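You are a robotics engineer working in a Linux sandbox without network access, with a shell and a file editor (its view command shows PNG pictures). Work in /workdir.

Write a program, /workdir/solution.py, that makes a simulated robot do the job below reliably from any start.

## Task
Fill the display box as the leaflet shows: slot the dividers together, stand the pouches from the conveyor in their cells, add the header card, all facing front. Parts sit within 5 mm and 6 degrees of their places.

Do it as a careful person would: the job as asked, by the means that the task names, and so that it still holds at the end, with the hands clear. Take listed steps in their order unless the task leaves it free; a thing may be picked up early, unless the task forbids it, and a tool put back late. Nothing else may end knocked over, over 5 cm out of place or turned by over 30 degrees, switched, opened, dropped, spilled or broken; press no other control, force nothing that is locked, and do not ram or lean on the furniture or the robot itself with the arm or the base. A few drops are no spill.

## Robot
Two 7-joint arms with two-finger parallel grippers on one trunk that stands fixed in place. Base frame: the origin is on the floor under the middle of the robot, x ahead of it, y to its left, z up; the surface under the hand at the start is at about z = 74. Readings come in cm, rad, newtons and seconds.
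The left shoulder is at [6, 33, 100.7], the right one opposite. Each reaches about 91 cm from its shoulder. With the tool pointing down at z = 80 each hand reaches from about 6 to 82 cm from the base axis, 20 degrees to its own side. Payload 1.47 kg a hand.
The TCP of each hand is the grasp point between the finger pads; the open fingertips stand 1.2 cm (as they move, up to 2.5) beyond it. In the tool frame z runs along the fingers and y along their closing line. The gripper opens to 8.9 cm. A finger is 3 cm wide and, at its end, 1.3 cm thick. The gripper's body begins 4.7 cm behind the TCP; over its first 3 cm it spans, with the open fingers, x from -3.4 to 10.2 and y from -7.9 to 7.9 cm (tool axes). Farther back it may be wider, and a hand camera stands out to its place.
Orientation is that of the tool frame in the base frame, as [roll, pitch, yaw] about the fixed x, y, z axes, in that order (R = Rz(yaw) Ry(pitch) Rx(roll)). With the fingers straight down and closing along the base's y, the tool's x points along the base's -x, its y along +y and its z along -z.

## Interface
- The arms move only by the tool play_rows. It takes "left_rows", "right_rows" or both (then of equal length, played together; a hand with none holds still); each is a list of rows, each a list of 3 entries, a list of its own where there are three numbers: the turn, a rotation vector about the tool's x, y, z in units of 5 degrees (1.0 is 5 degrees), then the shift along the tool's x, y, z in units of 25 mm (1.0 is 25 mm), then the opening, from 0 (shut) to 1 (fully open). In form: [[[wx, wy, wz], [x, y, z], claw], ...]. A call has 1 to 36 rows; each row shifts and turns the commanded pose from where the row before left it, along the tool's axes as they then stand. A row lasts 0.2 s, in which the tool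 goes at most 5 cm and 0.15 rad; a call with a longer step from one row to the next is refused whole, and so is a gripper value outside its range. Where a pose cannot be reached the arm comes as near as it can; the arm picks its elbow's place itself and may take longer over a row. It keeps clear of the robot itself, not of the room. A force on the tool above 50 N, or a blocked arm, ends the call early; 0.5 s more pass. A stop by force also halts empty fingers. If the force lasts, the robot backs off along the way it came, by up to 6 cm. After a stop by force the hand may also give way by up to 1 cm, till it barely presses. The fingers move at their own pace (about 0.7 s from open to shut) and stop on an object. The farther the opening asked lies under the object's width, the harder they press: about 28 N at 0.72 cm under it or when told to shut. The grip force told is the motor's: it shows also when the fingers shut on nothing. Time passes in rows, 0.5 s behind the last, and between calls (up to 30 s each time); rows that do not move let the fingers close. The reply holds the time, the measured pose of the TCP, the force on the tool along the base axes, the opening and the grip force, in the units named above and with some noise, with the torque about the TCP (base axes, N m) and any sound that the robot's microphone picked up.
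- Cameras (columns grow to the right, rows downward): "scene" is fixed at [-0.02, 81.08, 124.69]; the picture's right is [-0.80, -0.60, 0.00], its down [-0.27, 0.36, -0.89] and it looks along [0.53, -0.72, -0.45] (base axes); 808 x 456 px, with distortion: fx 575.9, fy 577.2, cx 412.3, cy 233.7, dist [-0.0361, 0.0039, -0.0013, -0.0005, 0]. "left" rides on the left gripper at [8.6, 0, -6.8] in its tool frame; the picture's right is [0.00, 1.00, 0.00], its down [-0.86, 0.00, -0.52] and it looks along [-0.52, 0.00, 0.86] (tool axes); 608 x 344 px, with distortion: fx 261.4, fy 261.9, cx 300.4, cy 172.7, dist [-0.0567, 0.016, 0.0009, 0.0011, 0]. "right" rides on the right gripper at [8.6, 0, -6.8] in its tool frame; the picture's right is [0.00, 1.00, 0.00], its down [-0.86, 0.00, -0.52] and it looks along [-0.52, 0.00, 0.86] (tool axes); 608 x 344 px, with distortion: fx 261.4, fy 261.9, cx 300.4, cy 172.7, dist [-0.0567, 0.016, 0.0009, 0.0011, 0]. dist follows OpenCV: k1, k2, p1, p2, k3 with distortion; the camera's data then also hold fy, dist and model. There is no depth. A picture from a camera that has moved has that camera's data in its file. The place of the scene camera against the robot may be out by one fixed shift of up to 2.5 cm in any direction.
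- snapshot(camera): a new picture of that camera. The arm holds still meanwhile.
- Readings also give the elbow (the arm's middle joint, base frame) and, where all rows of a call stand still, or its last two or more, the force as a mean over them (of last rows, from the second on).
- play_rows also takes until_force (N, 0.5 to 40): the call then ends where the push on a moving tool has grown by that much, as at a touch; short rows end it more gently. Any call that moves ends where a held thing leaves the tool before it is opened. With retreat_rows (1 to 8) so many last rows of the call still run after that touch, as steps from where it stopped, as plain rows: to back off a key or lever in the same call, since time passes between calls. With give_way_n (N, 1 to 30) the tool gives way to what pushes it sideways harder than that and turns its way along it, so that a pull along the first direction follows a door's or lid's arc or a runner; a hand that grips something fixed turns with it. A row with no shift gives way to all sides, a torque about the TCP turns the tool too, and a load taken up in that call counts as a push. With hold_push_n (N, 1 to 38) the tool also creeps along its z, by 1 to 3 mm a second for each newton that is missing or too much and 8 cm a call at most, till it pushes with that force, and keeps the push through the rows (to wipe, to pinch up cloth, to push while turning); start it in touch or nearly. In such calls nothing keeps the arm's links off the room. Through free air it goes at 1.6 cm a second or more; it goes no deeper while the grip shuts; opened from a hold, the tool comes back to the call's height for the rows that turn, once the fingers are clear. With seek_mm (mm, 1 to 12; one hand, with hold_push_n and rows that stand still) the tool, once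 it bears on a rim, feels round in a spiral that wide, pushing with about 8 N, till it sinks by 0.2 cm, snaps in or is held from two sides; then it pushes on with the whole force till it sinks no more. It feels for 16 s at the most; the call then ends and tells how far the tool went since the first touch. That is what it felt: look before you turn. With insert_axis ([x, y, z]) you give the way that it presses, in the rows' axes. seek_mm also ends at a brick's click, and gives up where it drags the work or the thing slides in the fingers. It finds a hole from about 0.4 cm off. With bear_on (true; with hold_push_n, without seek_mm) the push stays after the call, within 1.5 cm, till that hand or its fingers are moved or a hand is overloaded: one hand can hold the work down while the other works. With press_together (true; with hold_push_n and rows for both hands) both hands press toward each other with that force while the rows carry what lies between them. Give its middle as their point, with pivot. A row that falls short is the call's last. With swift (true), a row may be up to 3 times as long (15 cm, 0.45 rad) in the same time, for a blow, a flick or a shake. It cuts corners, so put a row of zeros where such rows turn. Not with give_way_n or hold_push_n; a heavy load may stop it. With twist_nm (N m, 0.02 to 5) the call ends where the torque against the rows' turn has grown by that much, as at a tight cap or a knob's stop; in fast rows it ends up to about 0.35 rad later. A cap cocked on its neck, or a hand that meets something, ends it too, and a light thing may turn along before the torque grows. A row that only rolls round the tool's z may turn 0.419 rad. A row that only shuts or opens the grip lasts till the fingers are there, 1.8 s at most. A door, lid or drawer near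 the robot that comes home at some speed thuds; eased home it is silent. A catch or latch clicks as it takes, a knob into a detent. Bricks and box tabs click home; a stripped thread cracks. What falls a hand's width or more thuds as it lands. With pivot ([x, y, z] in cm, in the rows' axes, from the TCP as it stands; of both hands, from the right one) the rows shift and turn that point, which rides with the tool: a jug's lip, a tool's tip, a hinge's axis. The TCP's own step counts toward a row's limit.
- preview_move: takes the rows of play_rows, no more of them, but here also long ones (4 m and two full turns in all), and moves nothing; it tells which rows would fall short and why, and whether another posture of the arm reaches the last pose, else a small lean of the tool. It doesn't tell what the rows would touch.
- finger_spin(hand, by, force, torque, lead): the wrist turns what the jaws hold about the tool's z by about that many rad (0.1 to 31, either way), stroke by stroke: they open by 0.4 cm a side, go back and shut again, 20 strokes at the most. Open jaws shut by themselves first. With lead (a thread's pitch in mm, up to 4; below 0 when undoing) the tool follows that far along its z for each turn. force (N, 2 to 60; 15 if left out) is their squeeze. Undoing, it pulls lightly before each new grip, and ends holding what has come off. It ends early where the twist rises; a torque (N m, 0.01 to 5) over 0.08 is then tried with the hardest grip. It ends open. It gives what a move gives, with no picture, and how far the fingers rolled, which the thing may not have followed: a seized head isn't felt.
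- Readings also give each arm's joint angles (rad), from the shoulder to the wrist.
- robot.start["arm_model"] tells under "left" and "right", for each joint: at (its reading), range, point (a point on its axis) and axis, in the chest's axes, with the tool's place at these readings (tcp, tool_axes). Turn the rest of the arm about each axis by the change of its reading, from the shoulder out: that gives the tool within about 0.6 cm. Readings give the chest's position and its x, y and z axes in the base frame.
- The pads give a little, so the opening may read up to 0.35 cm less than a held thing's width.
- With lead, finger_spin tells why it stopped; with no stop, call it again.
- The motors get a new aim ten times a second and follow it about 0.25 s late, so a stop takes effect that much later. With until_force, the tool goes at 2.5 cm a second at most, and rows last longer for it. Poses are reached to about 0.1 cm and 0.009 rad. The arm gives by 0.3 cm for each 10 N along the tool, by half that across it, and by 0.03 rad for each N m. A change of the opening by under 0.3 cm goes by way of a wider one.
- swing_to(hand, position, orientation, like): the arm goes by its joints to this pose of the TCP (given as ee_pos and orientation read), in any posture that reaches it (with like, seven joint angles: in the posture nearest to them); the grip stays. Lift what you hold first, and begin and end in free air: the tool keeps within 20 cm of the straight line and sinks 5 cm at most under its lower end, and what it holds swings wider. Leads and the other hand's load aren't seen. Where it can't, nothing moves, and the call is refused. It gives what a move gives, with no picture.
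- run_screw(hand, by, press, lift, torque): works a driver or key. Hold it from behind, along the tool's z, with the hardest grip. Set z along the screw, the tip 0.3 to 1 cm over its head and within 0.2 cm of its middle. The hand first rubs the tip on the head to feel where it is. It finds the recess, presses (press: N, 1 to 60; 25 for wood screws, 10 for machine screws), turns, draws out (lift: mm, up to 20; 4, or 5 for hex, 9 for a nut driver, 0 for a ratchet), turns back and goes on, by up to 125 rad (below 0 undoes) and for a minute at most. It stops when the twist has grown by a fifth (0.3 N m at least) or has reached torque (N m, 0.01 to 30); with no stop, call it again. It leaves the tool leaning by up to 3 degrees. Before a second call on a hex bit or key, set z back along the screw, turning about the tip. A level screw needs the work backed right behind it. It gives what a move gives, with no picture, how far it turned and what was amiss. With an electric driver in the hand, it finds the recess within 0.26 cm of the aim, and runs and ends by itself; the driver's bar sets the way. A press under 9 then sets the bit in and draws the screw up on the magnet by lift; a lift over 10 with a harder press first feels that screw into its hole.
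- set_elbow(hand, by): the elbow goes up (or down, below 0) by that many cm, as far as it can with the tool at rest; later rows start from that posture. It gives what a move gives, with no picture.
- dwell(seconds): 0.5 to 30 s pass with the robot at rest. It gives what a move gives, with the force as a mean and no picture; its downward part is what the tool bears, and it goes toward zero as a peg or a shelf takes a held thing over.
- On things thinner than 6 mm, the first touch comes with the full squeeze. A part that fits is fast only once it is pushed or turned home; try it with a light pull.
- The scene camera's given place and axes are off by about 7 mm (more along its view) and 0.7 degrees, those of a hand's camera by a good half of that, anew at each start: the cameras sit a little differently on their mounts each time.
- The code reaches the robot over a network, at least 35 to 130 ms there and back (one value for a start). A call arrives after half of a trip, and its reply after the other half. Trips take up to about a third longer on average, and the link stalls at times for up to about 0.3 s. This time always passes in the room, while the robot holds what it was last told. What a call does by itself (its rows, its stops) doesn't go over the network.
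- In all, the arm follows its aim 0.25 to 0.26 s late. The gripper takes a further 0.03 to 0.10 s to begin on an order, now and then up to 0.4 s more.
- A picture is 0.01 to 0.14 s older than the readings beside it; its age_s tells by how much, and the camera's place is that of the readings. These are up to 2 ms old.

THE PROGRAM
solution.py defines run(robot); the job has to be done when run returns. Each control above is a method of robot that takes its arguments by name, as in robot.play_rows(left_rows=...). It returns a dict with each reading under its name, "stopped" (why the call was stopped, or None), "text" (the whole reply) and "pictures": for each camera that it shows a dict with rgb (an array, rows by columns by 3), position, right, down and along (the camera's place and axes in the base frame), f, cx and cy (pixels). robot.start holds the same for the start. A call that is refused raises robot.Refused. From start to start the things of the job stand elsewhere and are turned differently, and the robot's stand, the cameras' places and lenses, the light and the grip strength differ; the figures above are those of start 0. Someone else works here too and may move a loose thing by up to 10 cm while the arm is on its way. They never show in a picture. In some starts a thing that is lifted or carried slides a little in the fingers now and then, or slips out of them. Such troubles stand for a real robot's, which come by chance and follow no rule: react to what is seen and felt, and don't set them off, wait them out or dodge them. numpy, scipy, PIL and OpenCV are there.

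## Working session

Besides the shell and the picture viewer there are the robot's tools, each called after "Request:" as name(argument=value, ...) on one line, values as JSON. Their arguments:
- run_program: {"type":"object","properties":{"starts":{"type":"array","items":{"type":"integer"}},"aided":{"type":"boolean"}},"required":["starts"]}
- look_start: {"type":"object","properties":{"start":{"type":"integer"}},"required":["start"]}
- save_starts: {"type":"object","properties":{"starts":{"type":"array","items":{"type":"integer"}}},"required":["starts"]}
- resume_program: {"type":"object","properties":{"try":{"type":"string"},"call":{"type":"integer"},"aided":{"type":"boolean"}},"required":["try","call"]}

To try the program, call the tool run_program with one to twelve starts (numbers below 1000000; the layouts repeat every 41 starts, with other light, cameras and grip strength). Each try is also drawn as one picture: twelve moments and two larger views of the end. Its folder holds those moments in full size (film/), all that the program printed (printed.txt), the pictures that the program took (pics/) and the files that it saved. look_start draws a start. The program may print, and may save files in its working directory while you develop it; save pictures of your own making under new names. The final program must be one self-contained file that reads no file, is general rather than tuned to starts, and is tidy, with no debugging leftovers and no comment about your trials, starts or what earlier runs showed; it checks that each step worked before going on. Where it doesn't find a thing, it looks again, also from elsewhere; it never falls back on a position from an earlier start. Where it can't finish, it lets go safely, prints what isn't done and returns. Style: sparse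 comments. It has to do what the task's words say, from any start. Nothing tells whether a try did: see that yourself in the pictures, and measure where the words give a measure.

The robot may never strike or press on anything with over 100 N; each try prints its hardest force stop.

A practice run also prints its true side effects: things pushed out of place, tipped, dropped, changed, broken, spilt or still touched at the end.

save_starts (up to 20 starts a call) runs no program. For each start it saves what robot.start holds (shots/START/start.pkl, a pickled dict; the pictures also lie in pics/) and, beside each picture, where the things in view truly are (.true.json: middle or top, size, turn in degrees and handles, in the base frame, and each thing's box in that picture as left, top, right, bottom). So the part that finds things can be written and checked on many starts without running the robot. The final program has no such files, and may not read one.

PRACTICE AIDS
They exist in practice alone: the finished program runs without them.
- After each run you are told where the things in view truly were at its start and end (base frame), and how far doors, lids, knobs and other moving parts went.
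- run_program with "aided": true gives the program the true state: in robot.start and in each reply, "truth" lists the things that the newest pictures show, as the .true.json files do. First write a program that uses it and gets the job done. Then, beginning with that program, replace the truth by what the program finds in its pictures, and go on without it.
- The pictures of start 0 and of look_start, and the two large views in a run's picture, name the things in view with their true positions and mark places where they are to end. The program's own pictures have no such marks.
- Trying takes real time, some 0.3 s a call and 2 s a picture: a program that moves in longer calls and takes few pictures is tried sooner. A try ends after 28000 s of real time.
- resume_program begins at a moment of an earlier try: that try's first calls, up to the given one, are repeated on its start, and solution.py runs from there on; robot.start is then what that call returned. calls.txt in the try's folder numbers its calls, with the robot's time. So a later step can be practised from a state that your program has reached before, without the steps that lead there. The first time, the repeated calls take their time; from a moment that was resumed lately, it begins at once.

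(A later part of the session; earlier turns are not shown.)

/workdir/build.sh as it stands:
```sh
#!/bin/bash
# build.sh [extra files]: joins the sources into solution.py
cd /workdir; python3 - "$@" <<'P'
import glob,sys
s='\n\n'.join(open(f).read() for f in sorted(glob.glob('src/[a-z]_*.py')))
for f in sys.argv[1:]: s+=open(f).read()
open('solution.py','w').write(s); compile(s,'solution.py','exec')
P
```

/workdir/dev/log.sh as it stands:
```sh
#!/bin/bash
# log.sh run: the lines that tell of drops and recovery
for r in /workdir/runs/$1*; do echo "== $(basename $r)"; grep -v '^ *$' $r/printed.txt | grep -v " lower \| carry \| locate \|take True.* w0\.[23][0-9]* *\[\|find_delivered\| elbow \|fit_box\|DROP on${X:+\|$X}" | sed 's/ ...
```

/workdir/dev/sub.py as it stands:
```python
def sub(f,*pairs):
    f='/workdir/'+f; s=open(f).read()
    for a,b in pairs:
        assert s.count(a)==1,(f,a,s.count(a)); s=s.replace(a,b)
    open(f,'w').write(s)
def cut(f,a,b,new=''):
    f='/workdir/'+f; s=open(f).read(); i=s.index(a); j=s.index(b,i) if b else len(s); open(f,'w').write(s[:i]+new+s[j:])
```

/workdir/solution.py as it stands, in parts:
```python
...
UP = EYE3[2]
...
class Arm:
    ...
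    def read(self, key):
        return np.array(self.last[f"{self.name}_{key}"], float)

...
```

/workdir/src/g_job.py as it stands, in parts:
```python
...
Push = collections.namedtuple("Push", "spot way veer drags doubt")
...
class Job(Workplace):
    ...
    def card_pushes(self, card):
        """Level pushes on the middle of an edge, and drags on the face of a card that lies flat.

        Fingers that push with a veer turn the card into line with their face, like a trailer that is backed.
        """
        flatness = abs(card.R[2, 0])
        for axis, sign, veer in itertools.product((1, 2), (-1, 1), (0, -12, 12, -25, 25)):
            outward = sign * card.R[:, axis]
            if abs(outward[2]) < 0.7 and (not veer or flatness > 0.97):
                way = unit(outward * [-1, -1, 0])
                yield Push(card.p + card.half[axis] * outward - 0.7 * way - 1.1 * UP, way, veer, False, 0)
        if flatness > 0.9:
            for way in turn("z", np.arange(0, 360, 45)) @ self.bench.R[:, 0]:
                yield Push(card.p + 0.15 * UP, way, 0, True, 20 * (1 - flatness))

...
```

```bash
cd /workdir; X="search\|relay_plan None\|START" N=30 W=150 dev/log.sh 052
```

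```text
== 052_start1
p20 FITTED long [2.3 -0. 3.1] y-90 t0 ERR [0.01 -0.03 -0. ] dy0 T0
p22 unwind left [-0.67 -0.34 0. 2. 0.01 1.47 -0.14]
p23 STAGED True (0, -14.2, 0.3, 90, -30)
p23 has_lost SLIP short divider after 0.0 s, moved [-0.02 0.04 -0.12]
p27 pin_down True short [-0. -16.4 0.8] y0 t105 ERR [-0.03 0.02 -0. ] dy0 T104
p27 stroke True None at [-9.63 -16.48 3.71] [270. -0. -0.] want [-9.52 -16.45 3.75] F [0. 0.3 1.4]
p27 shove True short [-9.5 -16.4 0.8] y0 t105 ERR [-8.03 0.51 -0. ] dy2 T102
p29 pin_down True short [-1.5 -16.9 0.7] y-2 t103 ERR [-0.06 0.04 -0.06] dy-0 T102
p29 stroke True None at [-9.56 -16.95 3.64] [270. -0. -0.] want [-9.55 -16.92 3.67] F [1.3 0.7 2.7]
p29 shove True short [-9.5 -16.9 0.7] y-2 t103 ERR [-6.06 -0.16 -0.06] dy-1 T104
p31 pin_down True short [-3.5 -16.7 0.8] y-1 t105 ERR [-0.06 0.06 0.05] dy-0 T104
p31 relay_plan ((11.0), 'left', (5.5), 0, ([2., -25., 17.]))
p32 take False left [179. -0. 14.] short [-3.5 -16.7 0.8] y-1 t105 ERR [-0.23 1.16 0.7 ] dy-1 T90 w6.76 
p34 pin_down True short [-3.3 -17.8 0.2] y179 t89 ERR [-0.03 0.05 0.09] dy179 T90
p34 stroke True None at [-7.38 -17.8 2.74] [0. -0. -0.] want [-7.31 -17.82 2.74] F [1.9 0.3 2.2]
p34 shove True short [-7.3 -17.8 0.1] y179 t90 ERR [-1.43 0.14 0.05] dy179 T90
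p36 pin_down True short [-5.9 -17.8 0. ] y180 t90 ERR [0. 0.12 -0.05] dy180 T90
p36 relay_plan ((10.1), 'left', (5.5), 0, ([7., -31., 18.]))
p37 take True left [-0. 1. -0.] short [-5.9 -17.9 0.1] y180 t90 ERR [0.01 0.01 -0.13] dy180 T90 w5.47 
p39 check_hold short [6.6 -30.5 17.3] y-146 t52 ERR [-0.02 0.11 -0.02] dy180 T53
p41 FITTED short [0.1 4. 3.1] y-180 t0 ERR [-0.02 -0.18 0. ] dy-180 T0
p41 recheck_pouches 
Not in place: long divider, short divider, header card, teal pouch, teal pouch, teal pouch, yellow pouch, yellow pouch, yellow pouch, red pouch, red p
p41 END cpu 114
== 052_start2
p35 play left FAIL None want [37.72 -11.8 77.65 89.98 0. 0. ] off [0.08 -0.07 -1.21 -0.17 -0. -0.09] spare 17.5 roll -32/-36 bend 39/39
p35 stroke False None at [-9.2 -16.82 2.44] [90. 0. -0.] want [-9.28 -16.75 3.65] F [1.9 0. 4.7]
p35 shove True short [-9.3 -16.7 0.8] y-179 t103 ERR [-11.48 0. -0.01] dy-1 T103
p37 pin_down True short [2.2 -16.8 0.7] y-178 t103 ERR [0.02 -0.04 -0.11] dy-0 T103
p37 play left FAIL None want [37.72 -11.83 77.65 89.98 0. 0. ] off [0.14 -0.01 -1.22 -0.28 0.11 0.09] spare 17.5 roll -32/-36 bend 39/39
p37 stroke False None at [-9.14 -16.79 2.43] [90. 0. 0.] want [-9.28 -16.78 3.65] F [2.8 -0.3 3.1]
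p37 shove True short [-9.3 -16.8 0.7] y-178 t103 ERR [-11.38 0.27 -0.01] dy2 T103
p39 confirm NO short [-3.5 -17.1 0.9] y-0 t96 ERR [-5.62 -0.05 0.17] dy180 T103 [24935.38 0.58]
p39 pin_down False short [-3.5 -17.1 0.9] y-0 t96 ERR [-5.62 -0.05 0.17] dy180 T103
p43 pin_down True short [2.1 -17.1 0.7] y-180 t102 ERR [-0.02 -0.03 0.02] dy0 T103
p43 play left FAIL None want [37.58 -12.12 77.62 89.98 0. 0. ] off [-0.01 0.07 -1.17 -0.4 -0.06 0.21] spare 17.5 roll -32/-35 bend 39/39
p43 stroke False None at [-9.43 -17. 2.45] [90. -0. 0.] want [-9.42 -17.07 3.62] F [0.8 0.3 2.8]
p43 shove True short [-9.4 -17.1 0.7] y-180 t102 ERR [-11.02 0.28 0.62] dy3 T90
p45 confirm NO short [-3. -17.2 0.1] y177 t88 ERR [-4.61 0.18 -0.04] dy0 T90 [18102.18 0.59]
p45 pin_down False short [-3. -17.2 0.1] y177 t88 ERR [-4.61 0.18 -0.04] dy0 T90
p49 climb crease score 762 views 5
p49 pin_down True short [1.6 -17.4 0.1] y177 t89 ERR [-0.04 -0.01 0.04] dy0 T90
p49 stroke True None at [-0.49 -19.6 3.01] [135. 15. 20.] want [-0.79 -19.57 3.12] F [1.5 2.6 5.8]
p49 shove True short [-0.9 -19.8 0.1] y177 t89 ERR [-1.61 -1.68 0.04] dy-3 T90
p51 pin_down True short [0.7 -18.2 0.1] y0 t88 ERR [0.04 -0.07 0.01] dy-180 T90
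p51 stroke True None at [-9.39 -17.34 2.73] [90. 0. 0.] want [-9.26 -17.32 2.75] F [0.5 0.7 1.5]
p51 shove True short [-9.3 -18.2 0.1] y0 t88 ERR [-2.76 -0.07 0.01] dy179 T90
p53 pin_down True short [-6.5 -18.2 0.1] y-179 t89 ERR [0. -0.06 -0.03] dy-0 T90
p53 relay_plan ((10.4), 'left', (5.5), 0, ([7., -21., 15.]))
p54 take True left [1. 0. -0.] short [-6.5 -18.2 0.1] y-179 t89 ERR [-0.05 0.03 -0.12] dy-1 T90 w5.55 
p56 check_hold short [6.8 -21.1 14.9] y-132 t33 ERR [0.01 -0.09 0.05] dy-0 T33
p58 FITTED short [0. 4. 3.1] y-0 t0 ERR [0. -0.1 -0.1] dy-0 T0
p58 recheck_pouches 
Not in place: long divider, short divider, header card, teal pouch, teal pouch, teal pouch, yellow pouch, yellow pouch, yellow pouch, red pouch, red p
p58 END cpu 247
== 052_start3
p20 FITTED long [2.4 0. 3.1] y-90 t0 ERR [0.01 0.2 -0. ] dy-0 T0
p23 play left FAIL None want [52.93 39.06 85.03 269.92 0. 30. ] off [-0.14 0.74 0.82 1.65 -0.13 -5.1 ] spare 13.0 roll 89/85 bend 81/80
p23 play left FAIL None want [52.79 39.8 87.35 271.56 -0.13 24.9 ] off [-0.24 -0.46 -0.7 -0.92 -0. 2.69] spare 12.1 roll 89/85 bend 85/85
p23 STAGED False (-1.5, 24, 4.8, 0, 30)
p23 play left FAIL None want [52.55 39.34 86.65 270.64 -0.13 27.59] off [-0.3 0.19 0.3 0.55 0.07 -3.61] spare 13.8 roll 89/85 bend 81/80
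p23 has_lost SLIP long divider after 0.0 s, moved [0.19 -0.11 -0. ]
p27 pin_down True long [-4.5 24.5 4.2] y-92 t90 ERR [-0.12 0.04 -0.29] dy0 T90
p27 relay_plan ((7.6), 'right', (5.5), 0, ([-6., 27., 14.]))
p28 take True right [268. 37. -0.] long [-4.5 24.5 4.2] y-92 t90 ERR [-0.01 0.03 -0.29] dy0 T87 w5.49 
p30 check_hold long [-5.6 27. 13.9] y-121 t56 ERR [-0.07 0.1 -0.26] dy0 T56
p32 FITTED long [-2.4 -0. 3.1] y-90 t0 ERR [0. 0.1 -0. ] dy-0 T0
p32 recheck_pouches 
Not in place: short divider, short divider, header card, teal pouch, teal pouch, teal pouch, yellow pouch, yellow pouch, yellow pouch, red pouch, red 
p32 END cpu 63
== 052_start4
p36 shove True short [6.9 -21.8 0.2] y-92 t91 ERR [-1.1 0.04 0.08] dy-2 T90
p38 pin_down True short [8. -21.8 0.1] y-90 t91 ERR [0.01 0.03 -0.04] dy0 T90
p38 stroke True None at [4.83 -17.33 2.72] [44. -0. 0.] want [4.79 -17.29 2.74] F [0.7 -2.1 2.7]
p38 shove True short [4.2 -17.9 0.1] y-90 t91 ERR [-3.68 3.32 -0.04] dy-3 T90
p40 pin_down True short [7.8 -21.1 0.1] y93 t90 ERR [-0.07 0.1 0.03] dy180 T90
p40 stroke True None at [6.39 -18.46 2.73] [45. 0. 0.] want [6.28 -18.38 2.75] F [1.6 -1.9 4.6]
p40 shove True short [5.6 -19. 0.1] y93 t90 ERR [-2.19 2.22 0.03] dy180 T90
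p42 pin_down True short [7.8 -21.2 0.1] y93 t90 ERR [-0.07 0.09 0.04] dy180 T90
p42 stroke True None at [6.31 -18.47 2.73] [45. 0. 0.] want [6.27 -18.39 2.73] F [1.4 -0.7 3.1]
p42 shove True short [5.6 -19. 0.1] y93 t90 ERR [-2.19 2.11 0.04] dy-179 T90
p44 pin_down True short [7.8 -21.1 0.1] y-88 t91 ERR [-0.07 0. -0.03] dy0 T90
p44 stroke True None at [3.82 -17.29 2.74] [45. 0. 0.] want [3.88 -17.25 2.74] F [0.9 -0.5 2.7]
p44 shove True short [3.9 -17.2 0.1] y-88 t91 ERR [-3.95 3.9 -0.03] dy0 T90
p46 pin_down True short [7.8 -21.1 0.1] y-88 t90 ERR [-0.08 0.01 0.01] dy-0 T90
p46 stroke True None at [7.85 -31.61 2.74] [90. 0. -0.] want [7.76 -31.63 2.73] F [-0.1 0.4 3.2]
p46 shove True short [7.8 -31.6 0.1] y-88 t90 ERR [-0.39 -4.49 0.01] dy-0 T90
p48 pin_down True short [8.1 -27. 0.2] y92 t90 ERR [-0.04 0.14 0.09] dy180 T90
p48 stroke True None at [8.02 -45.04 2.73] [270. 0. -0.] want [8.1 -45.01 2.74] F [-1. 1.4 3.6]
p48 shove True short [8.1 -45. 0.2] y92 t90 ERR [-0.66 -6.96 0.05] dy-179 T90
p50 pin_down True short [8.8 -42.6 0.1] y91 t92 ERR [0. -4.6 -0.02] dy-180 T90
p50 stroke True None at [3.23 -42.71 2.72] [90. 0. 0.] want [3.26 -42.64 2.8 ] F [1.2 -0.2 2.9]
p50 shove True short [3.3 -42.6 0.2] y91 t90 ERR [-3.1 -3.99 0.05] dy-164 T90
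p52 pin_down True short [6.3 -38.6 0.1] y-105 t90 ERR [-0.02 0.05 -0.02] dy-0 T90
p52 relay_plan ((10.3), 'right', (5.5), 0, ([-1., -37., 13.]))
p53 take True right [75. 1. 0.] short [6.4 -38.5 0.1] y-105 t89 ERR [-0.09 0.1 -0.08] dy0 T90 w5.5 
p55 check_hold short [-1.3 -37.4 13.2] y-6 t58 ERR [-0.04 0.1 -0.12] dy0 T58
p57 FITTED short [0. 4. 3.1] y-0 t0 ERR [-0.11 0.1 -0. ] dy-0 T0
p57 recheck_pouches 
Not in place: long divider, short divider, header card, teal pouch, teal pouch, teal pouch, yellow pouch, yellow pouch, yellow pouch, red pouch, red p
p57 END cpu 182
== 052_start5
p20 FITTED long [2.4 0. 3.1] y-90 t0 ERR [0.04 0.1 0. ] dy-0 T0
p23 play left FAIL None want [48.31 27.92 85.03 89.94 -0. -30. ] off [-0.18 0.24 0.8 0.84 0.57 5.5 ] spare 18.0 roll -87/-85 bend 76/75
p23 STAGED False (-1.2, 28, 4.8, 0, 30)
p23 has_lost SLIP long divider after 0.0 s, moved [0.05 0. -0.04]
p27 pin_down True long [-2.5 27.8 2.6] y93 t89 ERR [0.11 -0.11 -0.1 ] dy180 T90
p27 relay_plan ((7.7), 'left', (5.5), 0, ([-4., 30., 15.]))
p28 take True left [273. 15. 0.] long [-2.5 27.8 2.6] y93 t90 ERR [0.02 -0.1 -0.22] dy180 T90 w5.47 
p29 play right FAIL None want [35.32 16.92 103.01 337.46 -12.01 0. ] off [-1.07 0.22 2.87 -69.06 9.43 0.09] spare 5.6 roll 9/27 bend 96/88
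p29 play right FAIL None want [35.32 16.92 103.01 337.46 -12.01 0. ] off [-1.02 0.25 2.91 -69.06 9.38 0.09] spare 5.6 roll 18/27 bend 90/88
p29 play right FAIL None want [35.32 16.92 103.01 337.46 -12.01 0. ] off [-1.03 0.25 2.92 -68.26 9.43 0.09] spare 5.6 roll 19/28 bend 90/88
p29 travel NO right [34.29 17.17 105.93 269.21 -2.58 0.09] -> [35.32 16.92 103.01 337.46 -12.01 0. ]
p29 play right FAIL None want [36.35 20.36 107.54 360.9 -16.73 0. ] off [-2.06 -3.19 -1.62 -91.7 14.15 0.09] spare 5.6 roll 19/28 bend 90/88
p29 play right FAIL None want [36.35 20.36 107.54 360.9 -16.73 0. ] off [-2.06 -3.19 -1.62 -91.7 14.15 0.09] spare 5.6 roll 19/28 bend 90/88
p29 play right FAIL None want [36.35 20.36 107.54 360.9 -16.73 0. ] off [-2.06 -3.19 -1.62 -91.7 14.15 0.09] spare 5.6 roll 19/28 bend 90/88
p29 travel NO right [34.29 17.17 105.92 269.21 -2.58 0.09] -> [36.35 20.36 107.54 360.9 -16.73 -0. ]
p30 check_hold long [-4.4 30. 14.9] y-167 t70 ERR [0.41 0.27 0.09] dy-177 T73
p33 relay_plan ((11.4), 'right', 0.31, 0, ([-6., -22., 13.]))
p39 confirm NO long [-6.2 -22.1 13. ] y-103 t24 ERR [-0.23 0.13 0.38] dy179 T19 [13551.13 0.85]
p39 pin_down True long [-6. -22.4 12.6] y-102 t19 ERR [-0.07 -0.15 -0.02] dy-180 T19
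p39 check_hold long [-6. -22.4 12.6] y-102 t19 ERR [-0.07 -0.15 -0.02] dy-180 T19
p40 play right ok None want [44.87 0.16 83.13 89.8 -13.11 0. ] off [-0.03 -0.03 -0.01 -0.11 -0.07 0.03] spare 24.2 roll -140/-113 bend 33/33
p40 play right ok None want [44.87 0.16 80.53 89.8 -13.11 0. ] off [-0.08 0.04 -0.02 -0.22 -0.01 0.03] spare 24.4 roll -144/-112 bend 30/30
p40 play right FAIL stopped in row 12 (right hand): the force on the tool changed by as much as was asked; the commanded pose now lies on the row's li
p40 play right ok None want [44.85 0.19 79.39 89.81 -13.18 0.03] off [0.05 -0.04 0. 0. 0. 0. ] spare 24.4 roll -144/-111 bend 29/28
p40 FITTED long [-2.3 -0. 3.1] y-90 t0 ERR [-0.03 -0.1 0. ] dy180 T0
p40 recheck_pouches 
Not in place: short divider, short divider, header card, teal pouch, teal pouch, teal pouch, yellow pouch, yellow pouch, yellow pouch, red pouch, red 
p40 END cpu 57
```

```bash
cd /workdir; X="search\|relay_plan None\|START" N=80 W=260 dev/log.sh 052_start4 | head -28;  X="search\|relay_plan None\|START" N=80 W=200 dev/log.sh 052_start2 | head -24; grep -h "stopped in" runs/052_start4/printed.txt runs/052_start5/printed.txt | cut -c1-600
```

```text
== 052_start4
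p19 has_lost SLIP long divider after 3.7 s, moved [2.54 -6.09 7.53]
p23 pin_down True long [-4.5 28.5 5.2] y89 t0 ERR [-0.03 0.03 -0.09] dy-180 T0
p25 FITTED long [2.3 -0. 3.1] y90 t0 ERR [-0.07 -0.05 -0. ] dy180 T0
p28 play right FAIL stopped in row 3 (right hand): the force on the tool passed its limit at 56 N (the readings are from after the stop); the commanded pose is now the measured one want [56.31 -11.96 78.36 89.94 0. -30. ] off [0.3 0.17 2.22 -0.04 -0.7 3.38] sp
p28 STAGED False (7, -22, 0.3, 0, 30)
p28 has_lost SLIP short divider after 0.0 s, moved [0.01 -0.02 -0.01]
p32 climb crease score 638 views 4
p32 pin_down True short [9.9 -21.8 0.1] y-92 t92 ERR [0.01 0.13 0.04] dy-1 T90
p32 shove True short [9.9 -21.8 0.1] y-92 t92 ERR [0.01 0.13 0.04] dy-1 T90
p34 pin_down True short [9.9 -21.9 0.2] y-91 t92 ERR [0.01 0.03 0.11] dy-0 T90
p34 shove True short [9.9 -21.9 0.2] y-91 t92 ERR [0.01 0.03 0.11] dy-0 T90
p36 pin_down True short [9.9 -21.8 0.2] y-92 t91 ERR [-0. 0.14 0.08] dy-1 T90
p36 stroke True None at [7.03 -21.74 2.73] [0. -0. 0.] want [6.93 -21.8 2.74] F [1.1 1.7 3.5]
p36 shove True short [6.9 -21.8 0.2] y-92 t91 ERR [-1.1 0.04 0.08] dy-2 T90
p38 pin_down True short [8. -21.8 0.1] y-90 t91 ERR [0.01 0.03 -0.04] dy0 T90
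p38 stroke True None at [4.83 -17.33 2.72] [44. -0. 0.] want [4.79 -17.29 2.74] F [0.7 -2.1 2.7]
p38 shove True short [4.2 -17.9 0.1] y-90 t91 ERR [-3.68 3.32 -0.04] dy-3 T90
p40 pin_down True short [7.8 -21.1 0.1] y93 t90 ERR [-0.07 0.1 0.03] dy180 T90
p40 stroke True None at [6.39 -18.46 2.73] [45. 0. 0.] want [6.28 -18.38 2.75] F [1.6 -1.9 4.6]
p40 shove True short [5.6 -19. 0.1] y93 t90 ERR [-2.19 2.22 0.03] dy180 T90
p42 pin_down True short [7.8 -21.2 0.1] y93 t90 ERR [-0.07 0.09 0.04] dy180 T90
p42 stroke True None at [6.31 -18.47 2.73] [45. 0. 0.] want [6.27 -18.39 2.73] F [1.4 -0.7 3.1]
p42 shove True short [5.6 -19. 0.1] y93 t90 ERR [-2.19 2.11 0.04] dy-179 T90
p44 pin_down True short [7.8 -21.1 0.1] y-88 t91 ERR [-0.07 0. -0.03] dy0 T90
p44 stroke True None at [3.82 -17.29 2.74] [45. 0. 0.] want [3.88 -17.25 2.74] F [0.9 -0.5 2.7]
p44 shove True short [3.9 -17.2 0.1] y-88 t91 ERR [-3.95 3.9 -0.03] dy0 T90
p46 pin_down True short [7.8 -21.1 0.1] y-88 t90 ERR [-0.08 0.01 0.01] dy-0 T90
== 052_start2
p20 FITTED long [2.3 0. 3.1] y-90 t0 ERR [-0.06 -0.06 -0. ] dy-0 T0
p23 STAGED True (5, -14.2, 0.3, 90, -30)
p23 has_lost SLIP short divider after 0.0 s, moved [-0.01 0.02 -0.09]
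p25 climb crease score 362 views 2
p27 pin_down True short [5.1 -16.7 0.9] y-180 t105 ERR [0. -0.16 0.08] dy0 T104
p27 play left FAIL None want [37.6 -11.75 77.71 89.98 -0. 0. ] off [0.02 -0.09 -1.25 -0.05 -0.11 0.21] spare 17.6 roll -21/-35 bend 41/39
p27 stroke False None at [-9.38 -16.79 2.46] [90. -0. 0.] want [-9.4 -16.7 3.71] F [2.6 -0.3 4.1]
p27 shove True short [-9.4 -16.7 0.9] y-180 t105 ERR [-11.7 -0.25 0.08] dy-2 T103
p29 pin_down True short [2.3 -16.6 0.8] y-178 t104 ERR [0.01 -0.11 0.04] dy0 T103
p29 play left FAIL None want [37.31 -11.61 77.68 89.98 -0. 0. ] off [-0.02 -0.06 -1.27 -0.05 0. -0.02] spare 17.9 roll -22/-35 bend 40/38
p29 stroke False None at [-9.71 -16.62 2.41] [90. 0. -0.] want [-9.69 -16.56 3.68] F [1.5 0.9 2.8]
p29 shove True short [-9.7 -16.6 0.8] y-178 t104 ERR [-11.89 0.09 0.04] dy1 T103
p31 confirm NO short [-2.6 -13.9 -0.3] y-39 t98 ERR [-4.84 2.74 -1.1 ] dy140 T103 [5533.01 0.85]
p31 pin_down False short [-2.6 -13.9 -0.3] y-39 t98 ERR [-4.84 2.74 -1.1 ] dy140 T103
p35 climb crease score 661 views 5
p35 pin_down True short [2.2 -16.7 0.8] y-179 t103 ERR [0.02 -0.1 -0.01] dy0 T103
p35 play left FAIL None want [37.72 -11.8 77.65 89.98 0. 0. ] off [0.08 -0.07 -1.21 -0.17 -0. -0.09] spare 17.5 roll -32/-36 bend 39/39
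p35 stroke False None at [-9.2 -16.82 2.44] [90. 0. -0.] want [-9.28 -16.75 3.65] F [1.9 0. 4.7]
p35 shove True short [-9.3 -16.7 0.8] y-179 t103 ERR [-11.48 0. -0.01] dy-1 T103
p37 pin_down True short [2.2 -16.8 0.7] y-178 t103 ERR [0.02 -0.04 -0.11] dy-0 T103
p37 play left FAIL None want [37.72 -11.83 77.65 89.98 0. 0. ] off [0.14 -0.01 -1.22 -0.28 0.11 0.09] spare 17.5 roll -32/-36 bend 39/39
p37 stroke False None at [-9.14 -16.79 2.43] [90. 0. 0.] want [-9.28 -16.78 3.65] F [2.8 -0.3 3.1]
p37 shove True short [-9.3 -16.8 0.7] y-178 t103 ERR [-11.38 0.27 -0.01] dy2 T103
 193.3 c92 p28 play right FAIL stopped in row 3 (right hand): the force on the tool passed its limit at 56 N (the readings are from after the stop); the commanded pose is now the measured one want [ 56.31 -11.96  78.36  89.94   0.   -30.  ] off [ 0.3   0.17  2.22 -0.04 -0.7   3.38] spare 6.4 roll -111/-106 bend 83/84 [0.0s]
 345.1 c157 p40 play right FAIL stopped in row 12 (right hand): the force on the tool changed by as much as was asked; the commanded pose now lies on the row's line, as far along as the tool got want [ 44.87   0.16  78.83  89.8  -13.11   0.  ] off [-0.02  0.03  0.56  0.01 -0.07  0.03] spare 24.4 roll -144/-111 bend 29/28 [0.0s]
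```

```bash
cd /workdir; python3 - <<'P'
exec(open('/workdir/dev/sub.py').read())
sub('src/g_job.py',
('''yield Push(card.p + 0.15 * UP, way, 0, True, 20 * (1 - flatness))''','''yield Push(card.p + 0.15 * UP, way, 0, True, 6 + 60 * (1 - flatness))'''))
P
./build.sh; cp solution.py old/solution_053.py; python3 -m pyflakes solution.py; grep -n "print(" solution.py; cat dev/res.sh; cat summ.py | head -50
```

```text
1993:            print("Stopped:", trouble)
1995:    print("Not in place: " + ", ".join(missing) if missing else "The display box is filled.")
#!/bin/bash
# res.sh try k where upto [python]
echo "_S['resume'] = ('$1', $2, $3, $4)" > /tmp/rescfg.py; echo "$5" >> /tmp/rescfg.py; /workdir/build.sh dev/hook.py dev/resume.py /tmp/rescfg.py
import json,pickle,glob,numpy as np
for s in range(41):
    try: d=pickle.load(open(f'shots/{s}/start.pkl','rb'))
    except: continue
    th={}
    for c in ['scene','left','right']:
        for t in json.load(open(f'shots/{s}/pics/000_{c}.true.json'))['things']:
            th[(t['name'],tuple(t['centre']))]=t
    th=list(th.values())
    print('==',s,d['left_ee_pos'],d['right_ee_pos'],d['chest position'],d['pictures']['scene']['position'])
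    o=''
    for n in ['display box','long divider strip','short divider strip','header card','display leaflet']:
        o+=' | '+n[:9]+' '+' '.join(f"{t['centre']}{t['yaw']:.0f}" for t in th if t['name']==n)+str([t['size'] for t in th if t['name']==n][:1])
    print(o.replace(', ',','))
    p=sorted([t for t in th if t['name']=='mini pouch'],key=lambda t:-t['centre'][1])
    print('   ',len(p),p[0]['size'],p[0]['foot_top_z'],' '.join(f"({t['centre'][0]},{t['centre'][1]},{t['yaw']:.0f})" for t in p), set(t['name'] for t in th)-{'display box','long divider strip','short divider strip','header card','display leaflet','mini pouch'})
python3.13: No module named pyflakes
```

Request:
run_program(starts=[4000,4001,4002,4003,4004,4005,4006,4007])

```text
start 4000: the program ran to its end; ended at 864 s after 423 calls; force stops 0; side effects: none; picture: runs/053_start4000/film.png
truly, at the start (base frame, cm): long divider strip middle [41.5, 30.5, 77.5], turned -90.0 degrees; short divider strip middle [44.0, -27.0, 77.6], turned -90.0 degrees; long divider strip middle [47.0, 30.5, 77.5], turned -90.0 degrees; short divider strip middle [50.0, -27.0, 77.6], turned -90.0 degrees; header card middle [52.9, 30.5, 83.8], turned -90.0 degrees; mini pouch middle [66.4, 39.8, 85.5], turned 163.0 degrees; mini pouch middle [65.2, 30.4, 85.5], turned -84.0 degrees; mini pouch middle [64.0, 18.7, 85.5], turned 56.0 degrees; mini pouch middle [65.0, 9.6, 85.5], turned -85.0 degrees; mini pouch middle [64.6, -3.6, 85.5], turned -17.0 degrees; mini pouch middle [65.1, -12.1, 85.5], turned -94.0 degrees; mini pouch middle [64.0, -22.4, 85.5], turned -90.0 degrees; mini pouch middle [65.1, -33.2, 85.5], turned -84.0 degrees; mini pouch middle [63.6, -46.2, 85.5], turned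 147.0 degrees; display box middle [47.4, 0.0, 77.7], turned -90.0 degrees
truly, at the end (base frame, cm): long divider strip middle [49.6, 0.1, 77.1], turned -90.0 degrees; short divider strip middle [47.1, 4.0, 77.1], turned 0.0 degrees; long divider strip middle [44.9, 0.1, 77.1], turned -90.0 degrees; short divider strip middle [47.3, -3.9, 77.1], turned 0.0 degrees; header card middle [54.4, 0.1, 83.4], turned -90.0 degrees; mini pouch middle [52.0, -0.1, 79.9], turned -90.0 degrees; mini pouch middle [51.9, -7.8, 79.9], turned -90.0 degrees; mini pouch middle [47.2, -7.9, 79.9], turned -89.0 degrees; mini pouch middle [47.2, 8.0, 79.9], turned -90.0 degrees; mini pouch middle [47.2, 0.1, 79.9], turned -90.0 degrees; mini pouch middle [42.6, 8.1, 79.9], turned -90.0 degrees; mini pouch middle [42.5, 0.1, 79.9], turned -90.0 degrees; mini pouch middle [42.6, -7.9, 79.9], turned -90.0 degrees
The display box is filled.

start 4001: the program ran to its end; ended at 1971 s after 699 calls; force stops 0; side effects: none; picture: runs/053_start4001/film.png
truly, at the start (base frame, cm): long divider strip middle [31.5, 30.5, 77.5], turned -90.0 degrees; short divider strip middle [34.0, -27.0, 77.6], turned -90.0 degrees; long divider strip middle [37.0, 30.5, 77.5], turned -90.0 degrees; short divider strip middle [40.0, -27.0, 77.6], turned -90.0 degrees; header card middle [42.9, 30.5, 83.8], turned -90.0 degrees; mini pouch middle [56.0, 39.3, 85.5], turned -62.0 degrees; mini pouch middle [54.3, 29.2, 85.5], turned -66.0 degrees; mini pouch middle [51.7, 18.5, 85.5], turned -22.0 degrees; mini pouch middle [54.0, 8.6, 85.5], turned -94.0 degrees; mini pouch middle [51.8, -0.9, 85.5], turned -142.0 degrees; mini pouch middle [54.8, -9.6, 85.5], turned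 -98.0 degrees; mini pouch middle [54.7, -24.7, 85.5], turned -175.0 degrees; mini pouch middle [55.2, -33.5, 85.5], turned 137.0 degrees; mini pouch middle [58.8, -44.5, 85.5], turned 143.0 degrees; display box middle [37.4, 0.0, 77.7], turned -90.0 degrees; display leaflet middle [77.4, -5.0, 96.3], turned -90.0 degrees
truly, at the end (base frame, cm): long divider strip middle [39.5, -0.2, 77.1], turned -90.0 degrees; short divider strip middle [37.1, 3.7, 77.1], turned -180.0 degrees; long divider strip middle [34.8, -0.2, 77.1], turned -90.0 degrees; short divider strip middle [37.2, -4.1, 77.1], turned -180.0 degrees; header card middle [41.5, 38.1, 78.6], turned -162.0 degrees; mini pouch middle [41.8, -0.1, 79.9], turned -90.0 degrees; mini pouch middle [41.7, 7.9, 79.9], turned -90.0 degrees; mini pouch middle [48.7, 21.4, 75.2], turned 74.0 degrees; mini pouch middle [37.0, -8.1, 79.9], turned -90.0 degrees; mini pouch middle [37.1, 7.6, 79.9], turned -90.0 degrees; mini pouch middle [37.0, -0.2, 79.9], turned -90.0 degrees; mini pouch middle [32.4, 7.7, 79.9], turned -90.0 degrees; mini pouch middle [32.4, -0.3, 79.9], turned -90.0 degrees; mini pouch middle [41.8, -7.9, 79.9], turned -90.0 degrees
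Stopped: a red pouch won't go into its place
Not in place: header card, red pouch

start 4002: the program ran to its end; ended at 736 s after 385 calls; force stops 0; side effects: none; picture: runs/053_start4002/film.png
truly, at the start (base frame, cm): long divider strip middle [31.5, 40.5, 77.5], turned -90.0 degrees; short divider strip middle [34.0, -17.0, 77.6], turned -90.0 degrees; long divider strip middle [37.0, 40.5, 77.5], turned -90.0 degrees; short divider strip middle [40.0, -17.0, 77.6], turned -90.0 degrees; header card middle [42.9, 40.5, 83.8], turned -90.0 degrees; mini pouch middle [55.3, 47.5, 85.5], turned -98.0 degrees; mini pouch middle [55.6, 37.6, 85.5], turned 114.0 degrees; mini pouch middle [55.7, 27.9, 85.5], turned -84.0 degrees; mini pouch middle [54.9, 18.0, 85.5], turned -98.0 degrees; mini pouch middle [56.9, 8.1, 85.5], turned -91.0 degrees; mini pouch middle [54.5, -1.5, 85.5], turned -97.0 degrees; mini pouch middle [56.4, -11.8, 85.5], turned 163.0 degrees; mini pouch middle [54.9, -19.4, 85.5], turned -169.0 degrees; mini pouch middle [55.8, -28.9, 85.5], turned 57.0 degrees; display leaflet middle [77.4, 5.0, 96.3], turned -90.0 degrees; display box middle [37.4, 10.0, 77.7], turned -90.0 degrees
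truly, at the end (base frame, cm): long divider strip middle [39.4, 10.0, 77.1], turned -90.0 degrees; short divider strip middle [37.1, 14.0, 77.1], turned 0.0 degrees; long divider strip middle [34.7, 10.0, 77.1], turned -90.0 degrees; short divider strip middle [37.1, 6.1, 77.1], turned 180.0 degrees; header card middle [44.3, 10.0, 83.4], turned -90.0 degrees; mini pouch middle [41.8, 10.0, 79.9], turned -90.0 degrees; mini pouch middle [41.8, 17.9, 79.9], turned -90.0 degrees; mini pouch middle [41.9, 2.2, 79.9], turned -90.0 degrees; mini pouch middle [37.2, 2.0, 79.9], turned -90.0 degrees; mini pouch middle [37.2, 17.9, 79.9], turned -90.0 degrees; mini pouch middle [37.0, 10.1, 79.9], turned -90.0 degrees; mini pouch middle [32.4, 17.8, 79.9], turned -90.0 degrees; mini pouch middle [32.4, 10.0, 79.9], turned -90.0 degrees; mini pouch middle [32.5, 2.0, 79.9], turned -90.0 degrees
The display box is filled.

start 4003: the program ran to its end; ended at 832 s after 439 calls; force stops 0; side effects: none; picture: runs/053_start4003/film.png
truly, at the start (base frame, cm): long divider strip middle [46.5, 35.5, 77.5], turned -90.0 degrees; short divider strip middle [49.0, -22.0, 77.6], turned -90.0 degrees; long divider strip middle [52.0, 35.5, 77.5], turned -90.0 degrees; short divider strip middle [55.0, -22.0, 77.6], turned -90.0 degrees; header card middle [57.9, 35.5, 83.8], turned -90.0 degrees; mini pouch middle [70.0, 43.5, 85.5], turned -98.0 degrees; mini pouch middle [70.0, 33.5, 85.5], turned -91.0 degrees; mini pouch middle [68.4, 23.9, 85.5], turned -138.0 degrees; mini pouch middle [69.0, 12.5, 85.5], turned 4.0 degrees; mini pouch middle [71.2, 3.1, 85.5], turned -27.0 degrees; mini pouch middle [71.1, -5.1, 85.5], turned 39.0 degrees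; mini pouch middle [69.4, -16.8, 85.5], turned -88.0 degrees; mini pouch middle [70.2, -27.5, 85.5], turned -88.0 degrees; mini pouch middle [70.4, -36.5, 85.5], turned -96.0 degrees; display box middle [52.4, 5.0, 77.7], turned -90.0 degrees
truly, at the end (base frame, cm): long divider strip middle [54.3, 5.1, 77.1], turned -90.0 degrees; short divider strip middle [52.0, 9.0, 77.1], turned -180.0 degrees; long divider strip middle [49.6, 5.1, 77.1], turned -90.0 degrees; short divider strip middle [51.9, 1.1, 77.1], turned -179.0 degrees; header card middle [59.5, 5.2, 83.4], turned -90.0 degrees; mini pouch middle [56.7, 5.1, 79.9], turned -90.0 degrees; mini pouch middle [56.6, 12.9, 79.9], turned -90.0 degrees; mini pouch middle [56.8, -2.8, 79.9], turned -90.0 degrees; mini pouch middle [52.0, -2.9, 79.9], turned -90.0 degrees; mini pouch middle [52.0, 12.9, 79.9], turned -90.0 degrees; mini pouch middle [52.0, 5.1, 79.9], turned -90.0 degrees; mini pouch middle [47.1, 13.1, 79.9], turned -90.0 degrees; mini pouch middle [47.3, 5.1, 79.9], turned -89.0 degrees; mini pouch middle [47.3, -2.7, 79.9], turned -90.0 degrees
The display box is filled.

start 4004: the program ran to its end; ended at 766 s after 390 calls; force stops 0; side effects: none; picture: runs/053_start4004/film.png
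truly, at the start (base frame, cm): long divider strip middle [36.5, 30.5, 77.5], turned -90.0 degrees; short divider strip middle [39.0, -27.0, 77.6], turned -90.0 degrees; long divider strip middle [42.0, 30.5, 77.5], turned -90.0 degrees; short divider strip middle [45.0, -27.0, 77.6], turned -90.0 degrees; header card middle [47.9, 30.5, 83.8], turned -90.0 degrees; mini pouch middle [60.1, 39.6, 85.5], turned -96.0 degrees; mini pouch middle [61.4, 30.1, 85.5], turned -11.0 degrees; mini pouch middle [61.3, 17.9, 85.5], turned 38.0 degrees; mini pouch middle [59.4, 7.9, 85.5], turned -92.0 degrees; mini pouch middle [59.1, -2.7, 85.5], turned -86.0 degrees; mini pouch middle [60.6, -11.7, 85.5], turned -98.0 degrees; mini pouch middle [60.0, -21.5, 85.5], turned -90.0 degrees; mini pouch middle [60.1, -33.5, 85.5], turned -84.0 degrees; mini pouch middle [61.5, -47.1, 85.5], turned -139.0 degrees; display box middle [42.4, 0.0, 77.7], turned -90.0 degrees
truly, at the end (base frame, cm): long divider strip middle [44.5, 0.2, 77.1], turned -90.0 degrees; short divider strip middle [42.1, 4.1, 77.1], turned 0.0 degrees; long divider strip middle [39.8, 0.2, 77.1], turned -90.0 degrees; short divider strip middle [42.2, -3.8, 77.1], turned 0.0 degrees; header card middle [49.6, -0.1, 83.4], turned -90.0 degrees; mini pouch middle [46.8, 0.1, 79.9], turned -90.0 degrees; mini pouch middle [46.8, 8.0, 79.9], turned -90.0 degrees; mini pouch middle [46.8, -7.8, 79.9], turned -90.0 degrees; mini pouch middle [42.2, -7.8, 79.9], turned -90.0 degrees; mini pouch middle [42.0, 7.9, 79.9], turned -90.0 degrees; mini pouch middle [42.2, 0.0, 79.9], turned -90.0 degrees; mini pouch middle [37.4, 7.9, 79.9], turned -90.0 degrees; mini pouch middle [37.4, 0.1, 79.9], turned -90.0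 degrees; mini pouch middle [37.4, -7.9, 79.9], turned -90.0 degrees
The display box is filled.

start 4005: the program ran to its end; ended at 802 s after 391 calls; force stops 0; side effects: none; picture: runs/053_start4005/film.png
truly, at the start (base frame, cm): long divider strip middle [46.5, 40.5, 77.5], turned -90.0 degrees; short divider strip middle [49.0, -17.0, 77.6], turned -90.0 degrees; long divider strip middle [52.0, 40.5, 77.5], turned -90.0 degrees; short divider strip middle [55.0, -17.0, 77.6], turned -90.0 degrees; header card middle [57.9, 40.5, 83.8], turned -90.0 degrees; mini pouch middle [69.5, 50.9, 85.5], turned 118.0 degrees; mini pouch middle [68.2, 38.5, 85.5], turned -121.0 degrees; mini pouch middle [69.5, 29.1, 85.5], turned -86.0 degrees; mini pouch middle [70.2, 19.6, 85.5], turned -88.0 degrees; mini pouch middle [70.6, 9.2, 85.5], turned -88.0 degrees; mini pouch middle [68.7, -0.1, 85.5], turned 12.0 degrees; mini pouch middle [69.5, -10.9, 85.5], turned -96.0 degrees; mini pouch middle [70.8, -25.3, 85.5], turned -57.0 degrees; mini pouch middle [68.6, -33.4, 85.5], turned -20.0 degrees; display box middle [52.4, 10.0, 77.7], turned -90.0 degrees
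truly, at the end (base frame, cm): long divider strip middle [54.4, 10.2, 77.1], turned -90.0 degrees; short divider strip middle [52.0, 14.2, 77.1], turned 180.0 degrees; long divider strip middle [49.7, 10.2, 77.1], turned -90.0 degrees; short divider strip middle [52.1, 6.2, 77.1], turned -180.0 degrees; header card middle [59.6, 10.2, 83.4], turned -90.0 degrees; mini pouch middle [56.9, 10.3, 79.9], turned -90.0 degrees; mini pouch middle [56.8, 18.2, 79.9], turned -90.0 degrees; mini pouch middle [56.8, 2.3, 79.9], turned -90.0 degrees; mini pouch middle [52.1, 2.2, 79.9], turned -90.0 degrees; mini pouch middle [52.1, 18.2, 79.9], turned -90.0 degrees; mini pouch middle [52.1, 10.3, 79.9], turned -90.0 degrees; mini pouch middle [47.4, 18.1, 79.9], turned -90.0 degrees; mini pouch middle [47.5, 10.2, 79.9], turned -90.0 degrees; mini pouch middle [47.5, 2.2, 79.9], turned -90.0 degrees; nut pouch middle [28.8, -92.5, 92.8], turned -87.0 degrees
The display box is filled.

start 4006: the program ran to its end; ended at 774 s after 387 calls; force stops 0; side effects: none; picture: runs/053_start4006/film.png
truly, at the start (base frame, cm): long divider strip middle [41.5, 25.5, 77.5], turned -90.0 degrees; short divider strip middle [44.0, -32.0, 77.6], turned -90.0 degrees; long divider strip middle [47.0, 25.5, 77.5], turned -90.0 degrees; short divider strip middle [50.0, -32.0, 77.6], turned -90.0 degrees; header card middle [52.9, 25.5, 83.8], turned -90.0 degrees; mini pouch middle [65.4, 33.8, 85.5], turned -99.0 degrees; mini pouch middle [65.0, 23.5, 85.5], turned -91.0 degrees; mini pouch middle [64.3, 14.5, 85.5], turned -84.0 degrees; mini pouch middle [65.7, 3.0, 85.5], turned -91.0 degrees; mini pouch middle [65.9, -7.1, 85.5], turned 2.0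 degrees; mini pouch middle [66.3, -14.6, 85.5], turned 105.0 degrees; mini pouch middle [64.7, -25.9, 85.5], turned -94.0 degrees; mini pouch middle [66.1, -38.4, 85.5], turned -62.0 degrees; mini pouch middle [65.8, -49.7, 85.5], turned -128.0 degrees; display box middle [47.4, -5.0, 77.7], turned -90.0 degrees
truly, at the end (base frame, cm): long divider strip middle [49.4, -4.9, 77.1], turned -90.0 degrees; short divider strip middle [47.1, -1.0, 77.1], turned -180.0 degrees; long divider strip middle [44.7, -4.9, 77.1], turned -90.0 degrees; short divider strip middle [47.1, -8.9, 77.1], turned -179.0 degrees; header card middle [54.7, -5.0, 83.4], turned -90.0 degrees; mini pouch middle [51.8, -4.9, 79.9], turned -90.0 degrees; mini pouch middle [51.7, 3.1, 79.9], turned -89.0 degrees; mini pouch middle [51.8, -12.7, 79.9], turned -90.0 degrees; mini pouch middle [46.9, -12.7, 79.9], turned -90.0 degrees; mini pouch middle [47.0, 2.8, 79.9], turned -89.0 degrees; mini pouch middle [47.2, -5.0, 79.9], turned -90.0 degrees; mini pouch middle [42.3, 3.0, 79.9], turned -90.0 degrees; mini pouch middle [42.3, -5.0, 79.9], turned -89.0 degrees; mini pouch middle [42.4, -12.7, 79.9], turned -90.0 degrees
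The display box is filled.

start 4007: the program ran to its end; ended at 799 s after 387 calls; force stops 0; side effects: none; picture: runs/053_start4007/film.png
truly, at the start (base frame, cm): long divider strip middle [46.5, 25.5, 77.5], turned -90.0 degrees; short divider strip middle [49.0, -32.0, 77.6], turned -90.0 degrees; long divider strip middle [52.0, 25.5, 77.5], turned -90.0 degrees; short divider strip middle [55.0, -32.0, 77.6], turned -90.0 degrees; header card middle [57.9, 25.5, 83.8], turned -90.0 degrees; mini pouch middle [70.3, 34.2, 85.5], turned -96.0 degrees; mini pouch middle [70.0, 23.0, 85.5], turned -94.0 degrees; mini pouch middle [70.0, 13.5, 85.5], turned -84.0 degrees; mini pouch middle [68.3, 3.4, 85.5], turned 86.0 degrees; mini pouch middle [70.3, -6.8, 85.5], turned -86.0 degrees; mini pouch middle [68.3, -17.5, 85.5], turned 53.0 degrees; mini pouch middle [69.1, -27.3, 85.5], turned -89.0 degrees; mini pouch middle [70.7, -36.3, 85.5], turned -85.0 degrees; mini pouch middle [70.0, -46.5, 85.5], turned -93.0 degrees; display box middle [52.4, -5.0, 77.7], turned -90.0 degrees
truly, at the end (base frame, cm): long divider strip middle [54.3, -4.9, 77.1], turned -90.0 degrees; short divider strip middle [51.9, -1.0, 77.1], turned -180.0 degrees; long divider strip middle [49.6, -5.0, 77.1], turned -90.0 degrees; short divider strip middle [51.9, -8.9, 77.1], turned 1.0 degrees; header card middle [59.4, -4.8, 83.4], turned -90.0 degrees; mini pouch middle [56.6, -4.8, 79.9], turned -89.0 degrees; mini pouch middle [56.6, 2.9, 79.9], turned -90.0 degrees; mini pouch middle [56.7, -12.9, 79.9], turned -90.0 degrees; mini pouch middle [51.9, -12.8, 79.9], turned -90.0 degrees; mini pouch middle [52.0, 3.0, 79.9], turned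 -89.0 degrees; mini pouch middle [52.0, -4.9, 79.9], turned -90.0 degrees; mini pouch middle [47.1, 2.9, 79.9], turned -90.0 degrees; mini pouch middle [47.1, -4.9, 79.9], turned -90.0 degrees; mini pouch middle [47.2, -12.7, 79.9], turned -90.0 degrees
The display box is filled.
```

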